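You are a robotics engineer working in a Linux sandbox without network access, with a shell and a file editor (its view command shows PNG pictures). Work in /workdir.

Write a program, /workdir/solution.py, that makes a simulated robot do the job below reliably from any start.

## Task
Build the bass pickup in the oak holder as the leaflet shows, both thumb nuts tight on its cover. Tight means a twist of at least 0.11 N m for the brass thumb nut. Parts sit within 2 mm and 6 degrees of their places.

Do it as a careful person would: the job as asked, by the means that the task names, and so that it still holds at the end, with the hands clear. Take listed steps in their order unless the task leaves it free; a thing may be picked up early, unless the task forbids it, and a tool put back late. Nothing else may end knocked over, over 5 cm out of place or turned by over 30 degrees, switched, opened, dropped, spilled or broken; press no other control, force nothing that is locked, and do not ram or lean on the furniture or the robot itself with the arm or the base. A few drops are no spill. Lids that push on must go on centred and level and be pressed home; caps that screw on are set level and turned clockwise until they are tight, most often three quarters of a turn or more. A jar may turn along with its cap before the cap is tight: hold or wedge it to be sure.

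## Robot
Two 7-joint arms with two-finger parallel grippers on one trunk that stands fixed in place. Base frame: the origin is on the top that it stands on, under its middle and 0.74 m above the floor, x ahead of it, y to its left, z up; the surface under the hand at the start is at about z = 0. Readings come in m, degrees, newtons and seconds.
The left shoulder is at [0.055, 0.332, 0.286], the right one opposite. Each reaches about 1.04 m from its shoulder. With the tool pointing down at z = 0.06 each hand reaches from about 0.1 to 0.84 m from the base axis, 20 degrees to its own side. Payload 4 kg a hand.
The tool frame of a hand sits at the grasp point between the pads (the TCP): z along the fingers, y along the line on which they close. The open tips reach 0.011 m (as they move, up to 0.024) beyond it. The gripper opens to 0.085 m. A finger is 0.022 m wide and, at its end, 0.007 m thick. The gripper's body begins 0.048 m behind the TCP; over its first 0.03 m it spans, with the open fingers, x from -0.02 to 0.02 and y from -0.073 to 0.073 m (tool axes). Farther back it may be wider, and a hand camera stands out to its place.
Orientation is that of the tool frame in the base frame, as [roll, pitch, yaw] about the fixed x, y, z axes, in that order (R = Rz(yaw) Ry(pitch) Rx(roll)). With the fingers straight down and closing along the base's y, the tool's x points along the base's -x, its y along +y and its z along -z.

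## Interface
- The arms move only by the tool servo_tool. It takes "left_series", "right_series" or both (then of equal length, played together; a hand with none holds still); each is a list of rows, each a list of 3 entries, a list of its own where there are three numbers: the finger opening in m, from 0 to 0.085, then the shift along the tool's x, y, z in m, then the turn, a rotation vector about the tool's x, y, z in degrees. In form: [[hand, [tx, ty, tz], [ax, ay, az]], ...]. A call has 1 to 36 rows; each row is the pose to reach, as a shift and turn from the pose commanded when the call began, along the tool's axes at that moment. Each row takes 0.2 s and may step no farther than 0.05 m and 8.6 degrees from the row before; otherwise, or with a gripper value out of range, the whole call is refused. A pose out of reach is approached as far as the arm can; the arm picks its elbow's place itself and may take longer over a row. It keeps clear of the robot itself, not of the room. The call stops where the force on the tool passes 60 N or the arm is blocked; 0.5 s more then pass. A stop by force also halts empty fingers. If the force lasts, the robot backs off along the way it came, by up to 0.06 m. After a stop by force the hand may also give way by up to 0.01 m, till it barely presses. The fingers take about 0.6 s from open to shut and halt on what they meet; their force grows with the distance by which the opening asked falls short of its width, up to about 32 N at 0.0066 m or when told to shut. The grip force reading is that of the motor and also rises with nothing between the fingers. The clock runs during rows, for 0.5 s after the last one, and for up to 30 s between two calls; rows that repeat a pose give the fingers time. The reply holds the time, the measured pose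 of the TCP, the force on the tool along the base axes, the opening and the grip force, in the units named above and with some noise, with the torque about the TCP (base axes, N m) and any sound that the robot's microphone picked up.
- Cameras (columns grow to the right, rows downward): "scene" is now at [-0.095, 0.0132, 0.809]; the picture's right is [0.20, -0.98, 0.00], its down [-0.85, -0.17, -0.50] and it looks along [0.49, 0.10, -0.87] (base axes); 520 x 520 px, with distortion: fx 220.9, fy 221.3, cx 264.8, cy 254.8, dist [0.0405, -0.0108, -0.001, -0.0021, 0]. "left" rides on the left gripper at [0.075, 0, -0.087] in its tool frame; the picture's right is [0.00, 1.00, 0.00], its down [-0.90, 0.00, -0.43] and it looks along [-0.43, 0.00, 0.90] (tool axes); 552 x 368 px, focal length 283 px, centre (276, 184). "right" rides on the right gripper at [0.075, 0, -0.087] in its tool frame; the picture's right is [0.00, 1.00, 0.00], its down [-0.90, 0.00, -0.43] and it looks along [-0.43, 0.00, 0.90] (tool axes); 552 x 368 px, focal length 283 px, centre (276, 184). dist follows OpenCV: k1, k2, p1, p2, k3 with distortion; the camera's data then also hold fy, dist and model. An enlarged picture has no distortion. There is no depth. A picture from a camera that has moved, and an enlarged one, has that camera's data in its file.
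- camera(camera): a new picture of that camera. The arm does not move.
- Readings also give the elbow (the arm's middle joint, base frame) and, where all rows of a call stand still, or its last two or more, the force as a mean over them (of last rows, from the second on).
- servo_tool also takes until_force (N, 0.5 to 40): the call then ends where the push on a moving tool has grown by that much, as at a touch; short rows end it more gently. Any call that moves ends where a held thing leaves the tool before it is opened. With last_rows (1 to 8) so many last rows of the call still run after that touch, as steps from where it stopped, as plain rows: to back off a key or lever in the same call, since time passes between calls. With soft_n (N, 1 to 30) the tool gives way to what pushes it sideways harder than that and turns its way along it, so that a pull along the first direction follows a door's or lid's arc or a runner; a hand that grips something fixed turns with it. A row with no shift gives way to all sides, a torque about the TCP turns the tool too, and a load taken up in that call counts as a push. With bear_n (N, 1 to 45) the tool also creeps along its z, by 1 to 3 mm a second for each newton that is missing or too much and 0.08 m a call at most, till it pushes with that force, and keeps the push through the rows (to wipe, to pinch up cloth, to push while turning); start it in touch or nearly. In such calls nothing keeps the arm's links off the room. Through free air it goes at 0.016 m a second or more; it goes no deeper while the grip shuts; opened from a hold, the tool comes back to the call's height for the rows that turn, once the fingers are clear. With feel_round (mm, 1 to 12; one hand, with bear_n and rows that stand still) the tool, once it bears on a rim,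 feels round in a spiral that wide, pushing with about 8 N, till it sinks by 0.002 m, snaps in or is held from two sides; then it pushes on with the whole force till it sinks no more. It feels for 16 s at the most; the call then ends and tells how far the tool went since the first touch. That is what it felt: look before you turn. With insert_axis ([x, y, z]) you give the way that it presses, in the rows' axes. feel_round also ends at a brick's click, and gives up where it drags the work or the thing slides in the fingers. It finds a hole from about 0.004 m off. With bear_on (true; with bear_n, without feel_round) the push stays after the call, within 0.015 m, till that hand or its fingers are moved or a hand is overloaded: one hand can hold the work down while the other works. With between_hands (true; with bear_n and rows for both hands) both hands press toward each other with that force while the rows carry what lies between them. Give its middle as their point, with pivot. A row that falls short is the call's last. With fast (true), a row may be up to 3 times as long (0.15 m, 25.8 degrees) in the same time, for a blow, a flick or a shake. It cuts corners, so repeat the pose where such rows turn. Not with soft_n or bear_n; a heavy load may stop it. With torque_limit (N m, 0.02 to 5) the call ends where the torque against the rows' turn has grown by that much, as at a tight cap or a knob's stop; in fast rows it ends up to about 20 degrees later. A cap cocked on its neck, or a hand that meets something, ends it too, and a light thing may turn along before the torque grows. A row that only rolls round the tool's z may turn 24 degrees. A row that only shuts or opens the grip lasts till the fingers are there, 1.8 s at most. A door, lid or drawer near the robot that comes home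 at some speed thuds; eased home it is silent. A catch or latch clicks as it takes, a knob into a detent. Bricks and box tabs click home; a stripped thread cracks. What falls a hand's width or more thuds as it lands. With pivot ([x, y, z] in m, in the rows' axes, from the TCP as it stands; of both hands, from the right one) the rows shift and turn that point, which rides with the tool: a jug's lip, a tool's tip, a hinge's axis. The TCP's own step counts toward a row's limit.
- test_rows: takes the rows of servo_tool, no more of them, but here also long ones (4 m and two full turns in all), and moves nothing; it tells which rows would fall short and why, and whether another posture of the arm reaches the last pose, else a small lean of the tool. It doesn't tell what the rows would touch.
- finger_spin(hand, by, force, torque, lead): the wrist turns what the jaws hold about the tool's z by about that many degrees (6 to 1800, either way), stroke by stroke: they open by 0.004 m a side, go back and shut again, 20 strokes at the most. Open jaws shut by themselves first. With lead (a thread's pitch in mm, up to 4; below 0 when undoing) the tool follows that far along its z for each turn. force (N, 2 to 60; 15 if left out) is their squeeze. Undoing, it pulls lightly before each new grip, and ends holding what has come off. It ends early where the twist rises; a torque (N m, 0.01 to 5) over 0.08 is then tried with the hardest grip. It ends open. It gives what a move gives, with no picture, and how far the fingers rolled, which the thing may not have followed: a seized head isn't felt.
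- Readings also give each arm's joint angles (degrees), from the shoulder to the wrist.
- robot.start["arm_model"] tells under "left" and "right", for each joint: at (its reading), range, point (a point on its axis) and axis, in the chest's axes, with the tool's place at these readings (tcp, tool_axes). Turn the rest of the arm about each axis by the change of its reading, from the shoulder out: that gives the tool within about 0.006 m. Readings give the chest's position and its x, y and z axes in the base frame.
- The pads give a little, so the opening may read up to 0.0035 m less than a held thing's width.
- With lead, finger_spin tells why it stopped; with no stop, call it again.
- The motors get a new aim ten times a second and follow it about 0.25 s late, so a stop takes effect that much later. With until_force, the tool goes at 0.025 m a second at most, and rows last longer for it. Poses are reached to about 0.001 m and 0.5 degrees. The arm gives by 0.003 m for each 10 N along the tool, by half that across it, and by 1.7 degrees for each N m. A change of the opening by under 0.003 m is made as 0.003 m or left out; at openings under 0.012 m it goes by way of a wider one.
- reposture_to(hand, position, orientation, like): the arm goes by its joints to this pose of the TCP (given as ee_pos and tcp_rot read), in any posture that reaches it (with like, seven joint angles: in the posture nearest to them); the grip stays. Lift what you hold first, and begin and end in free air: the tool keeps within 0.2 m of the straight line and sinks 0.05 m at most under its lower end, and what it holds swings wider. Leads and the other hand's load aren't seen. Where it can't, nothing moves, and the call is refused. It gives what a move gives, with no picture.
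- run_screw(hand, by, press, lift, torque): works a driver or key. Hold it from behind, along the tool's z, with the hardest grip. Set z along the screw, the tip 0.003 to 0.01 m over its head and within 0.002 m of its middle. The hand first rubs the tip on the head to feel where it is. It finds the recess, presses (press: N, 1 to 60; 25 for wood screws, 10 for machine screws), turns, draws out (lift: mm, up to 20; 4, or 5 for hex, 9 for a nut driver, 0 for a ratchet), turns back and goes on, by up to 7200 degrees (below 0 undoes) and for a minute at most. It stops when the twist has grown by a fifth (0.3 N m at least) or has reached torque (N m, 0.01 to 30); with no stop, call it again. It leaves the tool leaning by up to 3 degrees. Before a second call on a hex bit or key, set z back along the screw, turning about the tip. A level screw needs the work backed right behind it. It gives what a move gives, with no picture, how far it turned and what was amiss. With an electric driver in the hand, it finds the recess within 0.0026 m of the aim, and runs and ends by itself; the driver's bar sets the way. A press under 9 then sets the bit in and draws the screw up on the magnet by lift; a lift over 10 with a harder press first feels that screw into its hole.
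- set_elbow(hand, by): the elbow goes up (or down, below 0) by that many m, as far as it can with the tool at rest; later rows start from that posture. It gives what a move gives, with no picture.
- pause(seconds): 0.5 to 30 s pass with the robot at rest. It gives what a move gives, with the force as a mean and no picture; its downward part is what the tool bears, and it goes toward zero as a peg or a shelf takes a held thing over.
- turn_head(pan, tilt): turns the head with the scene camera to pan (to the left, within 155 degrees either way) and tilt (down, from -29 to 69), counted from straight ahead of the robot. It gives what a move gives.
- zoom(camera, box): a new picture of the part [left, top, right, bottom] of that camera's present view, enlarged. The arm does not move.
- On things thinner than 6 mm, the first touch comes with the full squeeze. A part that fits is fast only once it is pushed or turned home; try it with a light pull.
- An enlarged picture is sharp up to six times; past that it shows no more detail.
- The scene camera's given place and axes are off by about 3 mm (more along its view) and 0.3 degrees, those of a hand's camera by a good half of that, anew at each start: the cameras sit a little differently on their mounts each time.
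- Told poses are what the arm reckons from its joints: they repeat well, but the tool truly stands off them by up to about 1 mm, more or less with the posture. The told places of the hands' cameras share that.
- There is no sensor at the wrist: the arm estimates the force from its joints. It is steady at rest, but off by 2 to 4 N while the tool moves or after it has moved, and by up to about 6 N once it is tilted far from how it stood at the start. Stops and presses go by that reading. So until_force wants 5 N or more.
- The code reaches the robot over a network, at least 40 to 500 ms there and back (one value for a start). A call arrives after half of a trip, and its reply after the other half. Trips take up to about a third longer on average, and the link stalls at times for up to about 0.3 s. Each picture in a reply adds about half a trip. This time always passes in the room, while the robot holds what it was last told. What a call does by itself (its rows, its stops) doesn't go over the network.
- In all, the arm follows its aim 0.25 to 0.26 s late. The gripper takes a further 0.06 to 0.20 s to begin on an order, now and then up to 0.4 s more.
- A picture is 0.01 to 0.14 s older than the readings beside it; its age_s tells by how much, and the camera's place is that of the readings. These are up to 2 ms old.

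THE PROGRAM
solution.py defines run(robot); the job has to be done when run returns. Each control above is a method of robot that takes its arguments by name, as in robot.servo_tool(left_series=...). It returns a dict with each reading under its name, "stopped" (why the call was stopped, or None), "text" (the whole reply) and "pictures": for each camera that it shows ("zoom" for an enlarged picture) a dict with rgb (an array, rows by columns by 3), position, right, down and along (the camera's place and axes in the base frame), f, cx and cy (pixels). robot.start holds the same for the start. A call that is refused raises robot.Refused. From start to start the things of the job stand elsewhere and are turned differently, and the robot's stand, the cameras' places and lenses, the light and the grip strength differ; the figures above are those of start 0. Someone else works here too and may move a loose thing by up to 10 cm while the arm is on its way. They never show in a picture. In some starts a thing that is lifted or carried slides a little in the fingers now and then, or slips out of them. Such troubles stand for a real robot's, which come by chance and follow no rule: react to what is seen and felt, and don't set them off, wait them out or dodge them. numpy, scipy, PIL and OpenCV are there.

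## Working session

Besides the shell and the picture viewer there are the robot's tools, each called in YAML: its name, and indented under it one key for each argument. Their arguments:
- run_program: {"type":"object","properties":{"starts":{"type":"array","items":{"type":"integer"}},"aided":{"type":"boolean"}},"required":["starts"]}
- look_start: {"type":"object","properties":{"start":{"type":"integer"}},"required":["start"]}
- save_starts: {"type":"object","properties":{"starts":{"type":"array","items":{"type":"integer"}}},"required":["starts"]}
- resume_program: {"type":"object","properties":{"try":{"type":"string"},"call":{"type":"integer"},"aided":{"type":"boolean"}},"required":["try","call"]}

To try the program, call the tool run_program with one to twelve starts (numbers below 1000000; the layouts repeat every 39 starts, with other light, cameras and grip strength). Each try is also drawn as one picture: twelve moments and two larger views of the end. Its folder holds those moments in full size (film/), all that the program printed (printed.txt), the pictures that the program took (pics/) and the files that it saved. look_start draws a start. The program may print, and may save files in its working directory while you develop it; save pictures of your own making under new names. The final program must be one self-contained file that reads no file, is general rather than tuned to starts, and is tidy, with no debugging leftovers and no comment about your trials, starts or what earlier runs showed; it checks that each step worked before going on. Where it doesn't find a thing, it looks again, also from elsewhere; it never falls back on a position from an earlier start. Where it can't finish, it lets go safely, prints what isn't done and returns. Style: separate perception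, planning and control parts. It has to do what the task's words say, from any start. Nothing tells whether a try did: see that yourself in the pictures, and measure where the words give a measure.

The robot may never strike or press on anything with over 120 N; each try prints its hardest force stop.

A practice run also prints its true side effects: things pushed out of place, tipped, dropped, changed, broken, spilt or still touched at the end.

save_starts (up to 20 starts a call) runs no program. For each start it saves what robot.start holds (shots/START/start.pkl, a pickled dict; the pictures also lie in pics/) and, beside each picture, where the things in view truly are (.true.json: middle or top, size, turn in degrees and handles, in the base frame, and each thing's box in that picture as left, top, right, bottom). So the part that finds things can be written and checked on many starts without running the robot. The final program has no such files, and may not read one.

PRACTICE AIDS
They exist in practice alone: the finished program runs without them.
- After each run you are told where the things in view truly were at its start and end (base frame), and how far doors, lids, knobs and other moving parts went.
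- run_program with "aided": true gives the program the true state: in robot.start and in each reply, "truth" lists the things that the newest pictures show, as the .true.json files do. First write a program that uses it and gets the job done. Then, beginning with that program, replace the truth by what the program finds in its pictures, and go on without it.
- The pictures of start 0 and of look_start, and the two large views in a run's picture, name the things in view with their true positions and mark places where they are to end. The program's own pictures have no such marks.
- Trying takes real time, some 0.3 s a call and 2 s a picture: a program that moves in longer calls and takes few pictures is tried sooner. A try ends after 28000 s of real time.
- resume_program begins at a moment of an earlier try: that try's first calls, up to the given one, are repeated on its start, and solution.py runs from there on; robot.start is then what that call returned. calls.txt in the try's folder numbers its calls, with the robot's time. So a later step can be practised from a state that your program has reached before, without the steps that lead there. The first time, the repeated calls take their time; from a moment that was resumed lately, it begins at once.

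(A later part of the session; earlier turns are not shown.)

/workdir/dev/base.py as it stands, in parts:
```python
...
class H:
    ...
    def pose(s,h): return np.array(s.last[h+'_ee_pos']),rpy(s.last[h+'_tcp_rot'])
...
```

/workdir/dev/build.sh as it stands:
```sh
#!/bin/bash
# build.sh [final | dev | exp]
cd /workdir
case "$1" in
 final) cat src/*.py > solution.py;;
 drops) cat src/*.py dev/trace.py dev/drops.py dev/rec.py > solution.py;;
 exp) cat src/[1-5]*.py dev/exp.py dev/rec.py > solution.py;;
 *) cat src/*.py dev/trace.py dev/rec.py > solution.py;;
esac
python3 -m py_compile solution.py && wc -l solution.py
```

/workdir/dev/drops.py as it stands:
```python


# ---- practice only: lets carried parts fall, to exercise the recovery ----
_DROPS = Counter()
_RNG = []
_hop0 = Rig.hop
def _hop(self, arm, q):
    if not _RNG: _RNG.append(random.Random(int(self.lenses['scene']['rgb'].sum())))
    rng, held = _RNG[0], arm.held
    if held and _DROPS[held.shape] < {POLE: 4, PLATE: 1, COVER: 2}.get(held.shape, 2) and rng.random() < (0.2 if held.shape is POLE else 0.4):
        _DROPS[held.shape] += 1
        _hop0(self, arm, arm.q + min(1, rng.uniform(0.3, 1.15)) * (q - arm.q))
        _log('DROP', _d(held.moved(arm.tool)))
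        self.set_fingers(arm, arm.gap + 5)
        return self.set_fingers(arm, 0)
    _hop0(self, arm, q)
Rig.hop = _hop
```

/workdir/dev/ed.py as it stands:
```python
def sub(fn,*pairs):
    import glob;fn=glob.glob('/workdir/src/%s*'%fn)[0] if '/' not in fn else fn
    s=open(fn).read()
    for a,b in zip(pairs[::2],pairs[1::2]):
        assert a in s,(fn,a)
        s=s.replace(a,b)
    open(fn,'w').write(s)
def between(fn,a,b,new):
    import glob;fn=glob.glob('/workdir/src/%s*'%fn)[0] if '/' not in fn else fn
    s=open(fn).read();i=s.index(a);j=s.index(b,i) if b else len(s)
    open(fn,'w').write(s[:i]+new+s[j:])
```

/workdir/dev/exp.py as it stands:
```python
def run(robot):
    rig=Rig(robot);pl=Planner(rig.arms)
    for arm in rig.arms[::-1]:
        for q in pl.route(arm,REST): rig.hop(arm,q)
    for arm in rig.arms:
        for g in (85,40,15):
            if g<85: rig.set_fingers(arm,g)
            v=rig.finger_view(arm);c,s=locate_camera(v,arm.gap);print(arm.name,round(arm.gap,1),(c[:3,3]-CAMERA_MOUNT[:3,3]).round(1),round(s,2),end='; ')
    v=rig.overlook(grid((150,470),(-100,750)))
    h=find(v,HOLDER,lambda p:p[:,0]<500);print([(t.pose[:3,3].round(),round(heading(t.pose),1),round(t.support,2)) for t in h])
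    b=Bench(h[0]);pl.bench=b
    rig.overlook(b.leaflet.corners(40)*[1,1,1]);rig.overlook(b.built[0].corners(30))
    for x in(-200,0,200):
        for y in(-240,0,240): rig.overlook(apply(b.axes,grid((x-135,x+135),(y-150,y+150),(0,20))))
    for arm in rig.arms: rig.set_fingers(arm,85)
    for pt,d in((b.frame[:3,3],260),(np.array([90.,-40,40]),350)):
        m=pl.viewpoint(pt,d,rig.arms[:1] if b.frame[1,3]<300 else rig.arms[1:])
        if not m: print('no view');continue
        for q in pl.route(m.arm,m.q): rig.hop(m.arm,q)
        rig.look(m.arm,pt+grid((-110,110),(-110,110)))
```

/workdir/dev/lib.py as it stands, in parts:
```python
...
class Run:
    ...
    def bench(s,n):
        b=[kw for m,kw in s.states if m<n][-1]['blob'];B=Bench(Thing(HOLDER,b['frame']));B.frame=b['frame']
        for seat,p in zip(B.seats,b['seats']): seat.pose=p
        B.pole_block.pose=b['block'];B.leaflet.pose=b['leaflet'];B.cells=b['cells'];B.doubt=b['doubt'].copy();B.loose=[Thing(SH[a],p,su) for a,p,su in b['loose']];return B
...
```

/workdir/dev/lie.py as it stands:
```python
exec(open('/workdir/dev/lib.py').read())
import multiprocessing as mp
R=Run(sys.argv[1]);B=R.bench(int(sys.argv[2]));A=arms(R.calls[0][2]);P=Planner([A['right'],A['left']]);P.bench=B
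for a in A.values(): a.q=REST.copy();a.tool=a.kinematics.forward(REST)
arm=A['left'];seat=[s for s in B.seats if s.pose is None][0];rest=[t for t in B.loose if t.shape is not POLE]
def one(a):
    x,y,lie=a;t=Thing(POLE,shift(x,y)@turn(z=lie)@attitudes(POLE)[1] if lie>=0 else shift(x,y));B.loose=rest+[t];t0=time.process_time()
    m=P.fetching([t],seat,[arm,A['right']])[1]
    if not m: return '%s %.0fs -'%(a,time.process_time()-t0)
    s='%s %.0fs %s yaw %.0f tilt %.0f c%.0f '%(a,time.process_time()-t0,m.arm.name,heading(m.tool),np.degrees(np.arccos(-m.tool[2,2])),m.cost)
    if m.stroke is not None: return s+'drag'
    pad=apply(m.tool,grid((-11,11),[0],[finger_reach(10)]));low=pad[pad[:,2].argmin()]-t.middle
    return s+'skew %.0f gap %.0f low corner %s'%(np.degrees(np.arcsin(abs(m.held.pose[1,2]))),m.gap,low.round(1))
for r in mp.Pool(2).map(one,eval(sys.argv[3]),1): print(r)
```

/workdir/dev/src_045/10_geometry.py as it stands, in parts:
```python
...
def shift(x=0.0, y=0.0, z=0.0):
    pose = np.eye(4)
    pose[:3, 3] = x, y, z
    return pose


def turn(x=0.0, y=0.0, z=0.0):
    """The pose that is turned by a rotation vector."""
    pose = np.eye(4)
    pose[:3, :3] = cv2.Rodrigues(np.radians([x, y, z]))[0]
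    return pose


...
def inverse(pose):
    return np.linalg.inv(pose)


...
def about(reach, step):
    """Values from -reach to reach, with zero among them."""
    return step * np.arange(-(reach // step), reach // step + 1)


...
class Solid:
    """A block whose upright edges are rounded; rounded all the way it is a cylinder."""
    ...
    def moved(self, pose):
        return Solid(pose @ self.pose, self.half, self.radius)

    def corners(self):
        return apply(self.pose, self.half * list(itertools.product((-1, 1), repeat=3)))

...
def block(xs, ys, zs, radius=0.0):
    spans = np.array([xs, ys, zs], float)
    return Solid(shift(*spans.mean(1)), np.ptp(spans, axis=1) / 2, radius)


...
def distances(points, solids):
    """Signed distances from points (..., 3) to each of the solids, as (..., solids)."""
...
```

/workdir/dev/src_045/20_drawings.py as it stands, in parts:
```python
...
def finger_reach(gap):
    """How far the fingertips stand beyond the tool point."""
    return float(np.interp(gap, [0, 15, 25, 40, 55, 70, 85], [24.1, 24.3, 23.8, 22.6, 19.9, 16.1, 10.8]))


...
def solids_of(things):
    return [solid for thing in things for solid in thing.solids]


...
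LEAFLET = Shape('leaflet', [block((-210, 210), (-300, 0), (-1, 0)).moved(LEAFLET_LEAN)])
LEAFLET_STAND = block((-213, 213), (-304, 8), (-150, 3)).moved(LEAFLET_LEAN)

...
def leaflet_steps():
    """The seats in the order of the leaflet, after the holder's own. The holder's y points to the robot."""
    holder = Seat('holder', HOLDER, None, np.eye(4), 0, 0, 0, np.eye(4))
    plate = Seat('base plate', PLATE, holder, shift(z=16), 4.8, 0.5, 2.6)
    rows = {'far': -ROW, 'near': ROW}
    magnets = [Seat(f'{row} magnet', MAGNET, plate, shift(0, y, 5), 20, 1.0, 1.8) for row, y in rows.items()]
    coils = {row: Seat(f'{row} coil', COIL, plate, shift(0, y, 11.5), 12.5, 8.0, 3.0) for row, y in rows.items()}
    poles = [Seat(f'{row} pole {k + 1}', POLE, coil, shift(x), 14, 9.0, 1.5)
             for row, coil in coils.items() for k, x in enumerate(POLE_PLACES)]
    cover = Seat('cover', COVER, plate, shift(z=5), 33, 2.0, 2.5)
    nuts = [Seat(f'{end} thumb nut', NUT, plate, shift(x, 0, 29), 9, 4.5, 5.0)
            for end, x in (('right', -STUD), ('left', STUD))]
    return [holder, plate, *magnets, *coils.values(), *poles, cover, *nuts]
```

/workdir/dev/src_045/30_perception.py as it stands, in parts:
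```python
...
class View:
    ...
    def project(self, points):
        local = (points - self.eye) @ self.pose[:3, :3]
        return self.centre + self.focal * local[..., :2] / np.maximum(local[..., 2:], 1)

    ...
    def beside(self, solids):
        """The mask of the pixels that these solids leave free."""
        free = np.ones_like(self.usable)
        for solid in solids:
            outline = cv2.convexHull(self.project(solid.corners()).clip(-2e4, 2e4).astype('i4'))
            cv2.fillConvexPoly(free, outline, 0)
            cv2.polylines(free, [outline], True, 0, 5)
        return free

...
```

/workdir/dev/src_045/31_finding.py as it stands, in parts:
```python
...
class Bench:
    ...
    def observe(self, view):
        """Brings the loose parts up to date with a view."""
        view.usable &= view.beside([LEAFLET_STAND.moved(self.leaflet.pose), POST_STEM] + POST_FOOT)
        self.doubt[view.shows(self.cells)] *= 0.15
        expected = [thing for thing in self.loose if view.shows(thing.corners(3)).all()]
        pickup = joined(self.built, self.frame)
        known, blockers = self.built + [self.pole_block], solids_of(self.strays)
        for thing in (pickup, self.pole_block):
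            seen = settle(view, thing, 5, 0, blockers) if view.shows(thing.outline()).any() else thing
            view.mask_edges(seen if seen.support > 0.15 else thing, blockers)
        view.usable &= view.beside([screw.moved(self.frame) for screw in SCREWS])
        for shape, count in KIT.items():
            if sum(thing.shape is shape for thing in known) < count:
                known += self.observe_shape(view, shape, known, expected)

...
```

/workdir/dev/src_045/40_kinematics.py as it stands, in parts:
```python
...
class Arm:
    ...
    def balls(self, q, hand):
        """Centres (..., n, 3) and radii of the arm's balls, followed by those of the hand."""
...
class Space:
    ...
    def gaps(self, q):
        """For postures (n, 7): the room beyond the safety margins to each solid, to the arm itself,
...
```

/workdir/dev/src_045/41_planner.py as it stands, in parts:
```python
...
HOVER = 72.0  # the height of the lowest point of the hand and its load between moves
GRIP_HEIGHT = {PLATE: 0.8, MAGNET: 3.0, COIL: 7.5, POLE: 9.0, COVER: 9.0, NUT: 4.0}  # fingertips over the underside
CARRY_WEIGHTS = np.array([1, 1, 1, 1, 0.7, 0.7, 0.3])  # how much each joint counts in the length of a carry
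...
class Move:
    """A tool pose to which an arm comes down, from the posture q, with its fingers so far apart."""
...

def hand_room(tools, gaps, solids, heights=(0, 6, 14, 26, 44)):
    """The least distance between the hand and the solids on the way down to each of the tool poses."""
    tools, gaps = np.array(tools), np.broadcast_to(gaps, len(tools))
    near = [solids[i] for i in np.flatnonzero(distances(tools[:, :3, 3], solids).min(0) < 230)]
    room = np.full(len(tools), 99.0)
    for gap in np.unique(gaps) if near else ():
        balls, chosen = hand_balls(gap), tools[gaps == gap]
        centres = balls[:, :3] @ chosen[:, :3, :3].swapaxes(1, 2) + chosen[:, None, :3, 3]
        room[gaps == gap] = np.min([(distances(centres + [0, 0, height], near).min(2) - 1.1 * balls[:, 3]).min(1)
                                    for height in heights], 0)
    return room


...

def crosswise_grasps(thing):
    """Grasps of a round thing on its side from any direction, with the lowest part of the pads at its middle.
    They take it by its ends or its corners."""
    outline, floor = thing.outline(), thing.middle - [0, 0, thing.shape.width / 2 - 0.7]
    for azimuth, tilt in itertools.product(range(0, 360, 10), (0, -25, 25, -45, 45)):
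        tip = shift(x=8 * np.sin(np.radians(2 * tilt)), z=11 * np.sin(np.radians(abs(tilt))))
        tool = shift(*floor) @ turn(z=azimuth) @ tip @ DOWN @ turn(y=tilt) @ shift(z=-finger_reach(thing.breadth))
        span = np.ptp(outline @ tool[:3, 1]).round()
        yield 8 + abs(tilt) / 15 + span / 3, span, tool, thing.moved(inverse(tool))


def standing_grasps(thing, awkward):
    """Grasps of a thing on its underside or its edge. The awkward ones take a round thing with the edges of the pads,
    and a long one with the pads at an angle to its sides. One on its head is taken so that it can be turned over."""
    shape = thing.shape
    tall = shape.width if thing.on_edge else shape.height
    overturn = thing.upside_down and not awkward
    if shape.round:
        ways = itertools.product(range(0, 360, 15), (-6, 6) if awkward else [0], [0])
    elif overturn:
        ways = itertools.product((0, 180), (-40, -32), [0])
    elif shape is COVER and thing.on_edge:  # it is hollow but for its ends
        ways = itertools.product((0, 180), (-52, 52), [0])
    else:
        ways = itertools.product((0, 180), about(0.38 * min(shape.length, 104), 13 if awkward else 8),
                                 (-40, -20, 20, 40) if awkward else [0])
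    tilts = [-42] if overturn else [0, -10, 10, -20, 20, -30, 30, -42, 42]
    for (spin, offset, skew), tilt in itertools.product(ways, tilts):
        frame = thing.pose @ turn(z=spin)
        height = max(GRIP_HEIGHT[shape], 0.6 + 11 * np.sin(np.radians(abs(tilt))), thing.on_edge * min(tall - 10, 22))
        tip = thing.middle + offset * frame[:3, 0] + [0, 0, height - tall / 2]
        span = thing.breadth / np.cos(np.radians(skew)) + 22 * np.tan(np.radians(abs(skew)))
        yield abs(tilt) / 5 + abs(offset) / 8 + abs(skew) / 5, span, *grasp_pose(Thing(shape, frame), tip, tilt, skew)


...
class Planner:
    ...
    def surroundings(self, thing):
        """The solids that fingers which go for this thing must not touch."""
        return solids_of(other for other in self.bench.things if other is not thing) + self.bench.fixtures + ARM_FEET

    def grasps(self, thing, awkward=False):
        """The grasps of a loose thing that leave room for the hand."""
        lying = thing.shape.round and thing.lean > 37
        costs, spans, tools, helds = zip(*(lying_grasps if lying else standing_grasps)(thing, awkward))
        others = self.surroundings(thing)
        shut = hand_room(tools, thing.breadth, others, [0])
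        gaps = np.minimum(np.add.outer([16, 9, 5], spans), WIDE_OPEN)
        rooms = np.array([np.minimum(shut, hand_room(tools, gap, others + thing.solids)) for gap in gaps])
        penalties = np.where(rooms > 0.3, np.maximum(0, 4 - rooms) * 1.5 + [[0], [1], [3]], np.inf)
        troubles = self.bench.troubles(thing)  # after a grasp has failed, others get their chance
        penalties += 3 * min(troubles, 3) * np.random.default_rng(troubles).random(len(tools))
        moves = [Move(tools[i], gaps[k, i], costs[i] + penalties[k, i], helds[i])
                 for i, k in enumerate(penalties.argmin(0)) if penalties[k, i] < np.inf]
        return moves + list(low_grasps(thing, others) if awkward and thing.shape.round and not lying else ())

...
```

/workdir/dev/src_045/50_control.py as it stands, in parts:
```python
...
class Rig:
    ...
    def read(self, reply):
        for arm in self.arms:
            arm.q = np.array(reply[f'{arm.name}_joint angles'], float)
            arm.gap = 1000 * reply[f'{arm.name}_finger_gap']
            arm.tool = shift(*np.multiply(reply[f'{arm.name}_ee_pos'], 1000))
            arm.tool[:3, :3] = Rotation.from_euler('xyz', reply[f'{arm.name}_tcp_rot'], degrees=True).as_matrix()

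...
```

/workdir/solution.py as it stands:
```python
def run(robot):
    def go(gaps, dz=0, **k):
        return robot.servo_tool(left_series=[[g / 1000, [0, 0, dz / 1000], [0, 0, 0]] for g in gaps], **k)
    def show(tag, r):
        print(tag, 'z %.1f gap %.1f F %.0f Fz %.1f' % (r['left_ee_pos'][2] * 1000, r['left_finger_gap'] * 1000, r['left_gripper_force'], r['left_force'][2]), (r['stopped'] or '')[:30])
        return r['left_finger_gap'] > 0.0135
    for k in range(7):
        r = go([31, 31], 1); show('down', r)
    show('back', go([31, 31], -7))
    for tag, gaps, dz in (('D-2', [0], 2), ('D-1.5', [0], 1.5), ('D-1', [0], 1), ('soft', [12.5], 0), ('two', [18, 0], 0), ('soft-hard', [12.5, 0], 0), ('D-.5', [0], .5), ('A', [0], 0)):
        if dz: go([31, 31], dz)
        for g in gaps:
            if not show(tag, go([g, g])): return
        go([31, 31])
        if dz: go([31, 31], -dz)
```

```bash
cd /workdir; export OMP_NUM_THREADS=1 OPENBLAS_NUM_THREADS=1; python3 - <<'E'
exec(open('/workdir/dev/ed.py').read())
sub('10','''    def corners(self):
''','''    def shrunk(self, by):
        return Solid(self.pose, self.half - by, max(0, self.radius - by))

    def corners(self):
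''')
sub('20','block((-213, 213), (-304, 8), (-150, 3))','block((-213, 213), (-304, 3), (-150, 3))',
 "4.8, 0.5, 2.6)","4.8, 1.5, 2.6)","20, 1.0, 1.8)","20, 2.0, 1.6)")
sub('30','''            outline = cv2.convexHull(self.project(solid.corners()).clip(-2e4, 2e4).astype('i4'))
            cv2.fillConvexPoly(free, outline, 0)
            cv2.polylines(free, [outline], True, 0, 5)
''','''            points = np.linspace(solid.corners()[:, None], solid.corners(), 12).reshape(-1, 3)
            points = points[(points - self.eye) @ self.pose[:3, 2] > 5]  # a part of it may be behind the camera
            if len(points):
                outline = cv2.convexHull(self.project(points).clip(-2e4, 2e4).astype('i4'))
                cv2.fillConvexPoly(free, outline, 0)
                cv2.polylines(free, [outline], True, 0, 5)
''')
sub('31','view.beside([LEAFLET_STAND.moved(self.leaflet.pose), POST_STEM]','view.beside([LEAFLET_STAND.shrunk(3).moved(self.leaflet.pose), POST_STEM]')
sub('41','{PLATE: 0.8, MAGNET: 3.0,','{PLATE: 0.0, MAGNET: 1.6,',
 'height = max(GRIP_HEIGHT[shape], 0.6 + 11 * np.sin','height = max(GRIP_HEIGHT[shape], 11 * np.sin',
'''def hand_room(tools, gaps, solids, heights=(0, 6, 14, 26, 44)):
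    """The least distance between the hand and the solids on the way down to each of the tool poses."""
''','''def hand_room(tools, gaps, solids, heights=(0, 6, 14, 26, 44), axial=False):
    """The least distance between the hand and the solids on the way to each of the tool poses,
    which runs straight down or along the tool's axis."""
''',
'''        room[gaps == gap] = np.min([(distances(centres + [0, 0, height], near).min(2) - 1.1 * balls[:, 3]).min(1)
''','''        back = -chosen[:, None, :3, 2] if axial else np.array([0, 0, 1])
        room[gaps == gap] = np.min([(distances(centres + height * back, near).min(2) - 1.1 * balls[:, 3]).min(1)
''',
'''        """The solids that fingers which go for this thing must not touch."""
        return solids_of(other for other in self.bench.things if other is not thing) + self.bench.fixtures + ARM_FEET
''','''        """The solids that fingers which go for this thing must not touch.
        Fixtures are drawn with a margin, which is given up as far as the thing lies within it."""
        fixtures = self.bench.fixtures + ARM_FEET
        margins = np.clip(-distances(thing.outline(), fixtures).min(0), 0, 4)
        others = solids_of(other for other in self.bench.things if other is not thing)
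        return others + [fixture.shrunk(margin) for fixture, margin in zip(fixtures, margins)]
''',
'''"""The grasps of a loose thing that leave room for the hand."""''','''"""The grasps of a loose thing that leave room for the hand. For awkward ones it comes in along its fingers."""''',
'''        rooms = np.array([np.minimum(shut, hand_room(tools, gap, others + thing.solids)) for gap in gaps])
''','''        rooms = np.minimum(shut, [hand_room(tools, gap, others + thing.solids, axial=awkward) for gap in gaps])
''',
'''        moves = [Move(tools[i], gaps[k, i], costs[i] + penalties[k, i], helds[i])
''','''        slants = [tuple((awkward * tool[:2, 2] / tool[2, 2]).round(3)) for tool in tools]
        moves = [Move(tools[i], gaps[k, i], costs[i] + penalties[k, i], helds[i], slant=slants[i])
''')
between('41','def crosswise_grasps','def standing_grasps','''def crosswise_grasps(thing):
    """Grasps of a round thing on its side from any direction, with the lowest part of the pads on the ground.
    They take it by its ends or its corners, and the deeper it lies between the pads the better."""
    outline = thing.outline()
    for azimuth, tilt, offset in itertools.product(range(0, 360, 10), (0, -12, 12, -25, 25, -45, 45), about(8, 4)):
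        sine, cosine = np.sin(np.radians(tilt)), np.cos(np.radians(tilt))
        depth = (thing.shape.width / 2 + offset * sine - 11 * abs(sine)) / cosine
        if depth > -2.5:
            tool = shift(*thing.middle) @ turn(z=azimuth) @ DOWN @ turn(y=tilt)
            tool = tool @ shift(x=offset, z=depth - finger_reach(thing.breadth))
            span = np.ptp(outline @ tool[:3, 1]).round()
            cost = 8 + abs(tilt) / 15 + span / 3 + abs(offset) / 4 + 2 * max(0, 3 - depth)
            yield cost, span, tool, thing.moved(inverse(tool))


''')
E
grep -n -A3 "^def standing_grasps" src/41_planner.py | head -8; awk 'length>120' src/*.py; dev/build.sh dev
python3 dev/lie.py 046_106 300 "[(517,182,105),(518.7,182,90),(516,100,120),(514,0,150),(513.5,-60,0),(518,150,-1),(300,439.5,0),(300,437,20),(420,435,40),(400,434.5,90),(420,439,-1)]"
```

```text
110:def standing_grasps(thing, awkward):
111-    """Grasps of a thing on its underside or its edge. The awkward ones take a round thing with the edges of the pads,
112-    and a long one with the pads at an angle to its sides. One on its head is taken so that it can be turned over."""
113-    shape = thing.shape
2429 solution.py
(517, 182, 105) 1s left yaw 180 tilt 0 c24 skew 75 gap 36 low corner [ 3.   0.  -4.7]
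(518.7, 182, 90) 1s left yaw 180 tilt 0 c26 skew 90 gap 35 low corner [ 3.   0.  -4.7]
(516, 100, 120) 1s left yaw 180 tilt 0 c21 skew 60 gap 36 low corner [ 3.   0.  -4.7]
(514, 0, 150) 1s left yaw 150 tilt 0 c18 skew 0 gap 14 low corner [ 2.6 -1.5 -1.5]
(513.5, -60, 0) 0s left yaw 0 tilt 52 c3 skew 0 gap 25 low corner [-3.7  0.  -4. ]
(518, 150, -1) 1s left yaw 0 tilt 20 c11 skew 0 gap 25 low corner [-16.3   0.   -4.3]
(300, 439.5, 0) 0s -
(300, 437, 20) 0s -
(420, 435, 40) 0s left yaw -90 tilt 25 c36 skew 50 gap 35 low corner [  0.  -14.4  -4.7]
(400, 434.5, 90) 0s left yaw -90 tilt 25 c32 skew 0 gap 25 low corner [  0.  -14.4  -4.7]
(420, 439, -1) 1s left yaw -90 tilt 42 c17 skew 0 gap 25 low corner [  0.  -14.2  -7.9]
```

```bash
cd /workdir; export OMP_NUM_THREADS=1 OPENBLAS_NUM_THREADS=1; grep "near pole 4 done\|near pole 5 done" runs/046_start106/log.txt; N=$(grep "near pole 4 done" runs/046_start106/log.txt | awk '{print $1}'); python3 dev/resume.py 046_106 $N "near pole 5" 14 "B.loose=[t for t in B.loose if t.shape is not POLE]; job.arm=max(job.rig.arms,key=lambda a:abs(a.q-REST).max()); B.suspect(np.array([500,190,8.]))"
```

```text
 301  93.8 attempt == near pole 4 done
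 318  96.2 attempt == near pole 5 done
2429 solution.py
state at 301 near pole 5
```

resume_program:
  try: "045_start106"
  call: 452

```text
start 106: the program ran to its end; ended at 1104 s after 47 calls; force stops 0; side effects: none; picture: runs/049_start106/film.png
truly, at the start (base frame, m): pickup base plate middle [0.191, -0.21, 0.019], turned 173.0 degrees; bar magnet middle [0.455, 0.019, 0.003], turned 134.0 degrees; wound coil middle [0.373, 0.274, 0.007], turned 4.0 degrees; bar magnet middle [0.431, -0.069, 0.003], turned 147.0 degrees; wound coil middle [0.443, 0.368, 0.007], turned -180.0 degrees; steel pole middle [0.414, 0.078, 0.01], turned 53.0 degrees; steel pole middle [0.234, 0.135, 0.01], turned -12.0 degrees; steel pole middle [0.524, 0.338, 0.01], turned 91.0 degrees; steel pole middle [0.263, 0.017, 0.01], turned -15.0 degrees; steel pole middle [0.422, 0.325, 0.01], turned 109.0 degrees; steel pole middle [0.462, 0.232, 0.01], turned -38.0 degrees; steel pole middle [0.48, 0.082, 0.01], turned -121.0 degrees; steel pole middle [0.396, 0.205, 0.01], turned -137.0 degrees; pickup cover middle [0.339, -0.137, 0.012], turned -84.0 degrees; brass thumb nut middle [0.413, -0.175, 0.006], turned 10.0 degrees; pickup leaflet middle [0.619, 0.065, 0.133], turned -90.0 degrees
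truly, at the end (base frame, m): pickup base plate middle [0.335, 0.077, 0.035], turned -90.0 degrees; bar magnet middle [0.323, 0.076, 0.024], turned 90.0 degrees; wound coil middle [0.323, 0.076, 0.035], turned -90.0 degrees; bar magnet middle [0.347, 0.076, 0.024], turned 90.0 degrees; wound coil middle [0.347, 0.076, 0.035], turned 90.0 degrees; steel pole middle [0.347, 0.04, 0.037], turned 100.0 degrees; steel pole middle [0.347, 0.076, 0.037], turned -9.0 degrees; steel pole middle [0.323, 0.058, 0.037], turned 91.0 degrees; steel pole middle [0.347, 0.058, 0.037], turned -2.0 degrees; steel pole middle [0.323, 0.04, 0.037], turned 79.0 degrees; steel pole middle [0.322, 0.112, 0.037], turned 167.0 degrees; steel pole middle [0.347, 0.094, 0.037], turned -77.0 degrees; steel pole middle [0.323, 0.076, 0.037], turned 133.0 degrees; steel pole middle [0.323, 0.094, 0.037], turned -146.0 degrees; steel pole middle [0.347, 0.112, 0.037], turned -142.0 degrees; pickup cover middle [0.34, -0.138, 0.012], turned -85.0 degrees
undone ['cover', 'right thumb nut', 'left thumb nut'] []
real time 39 cpu 12
```

```bash
cd /workdir; dev/build.sh dev
```

```text
2429 solution.py
```

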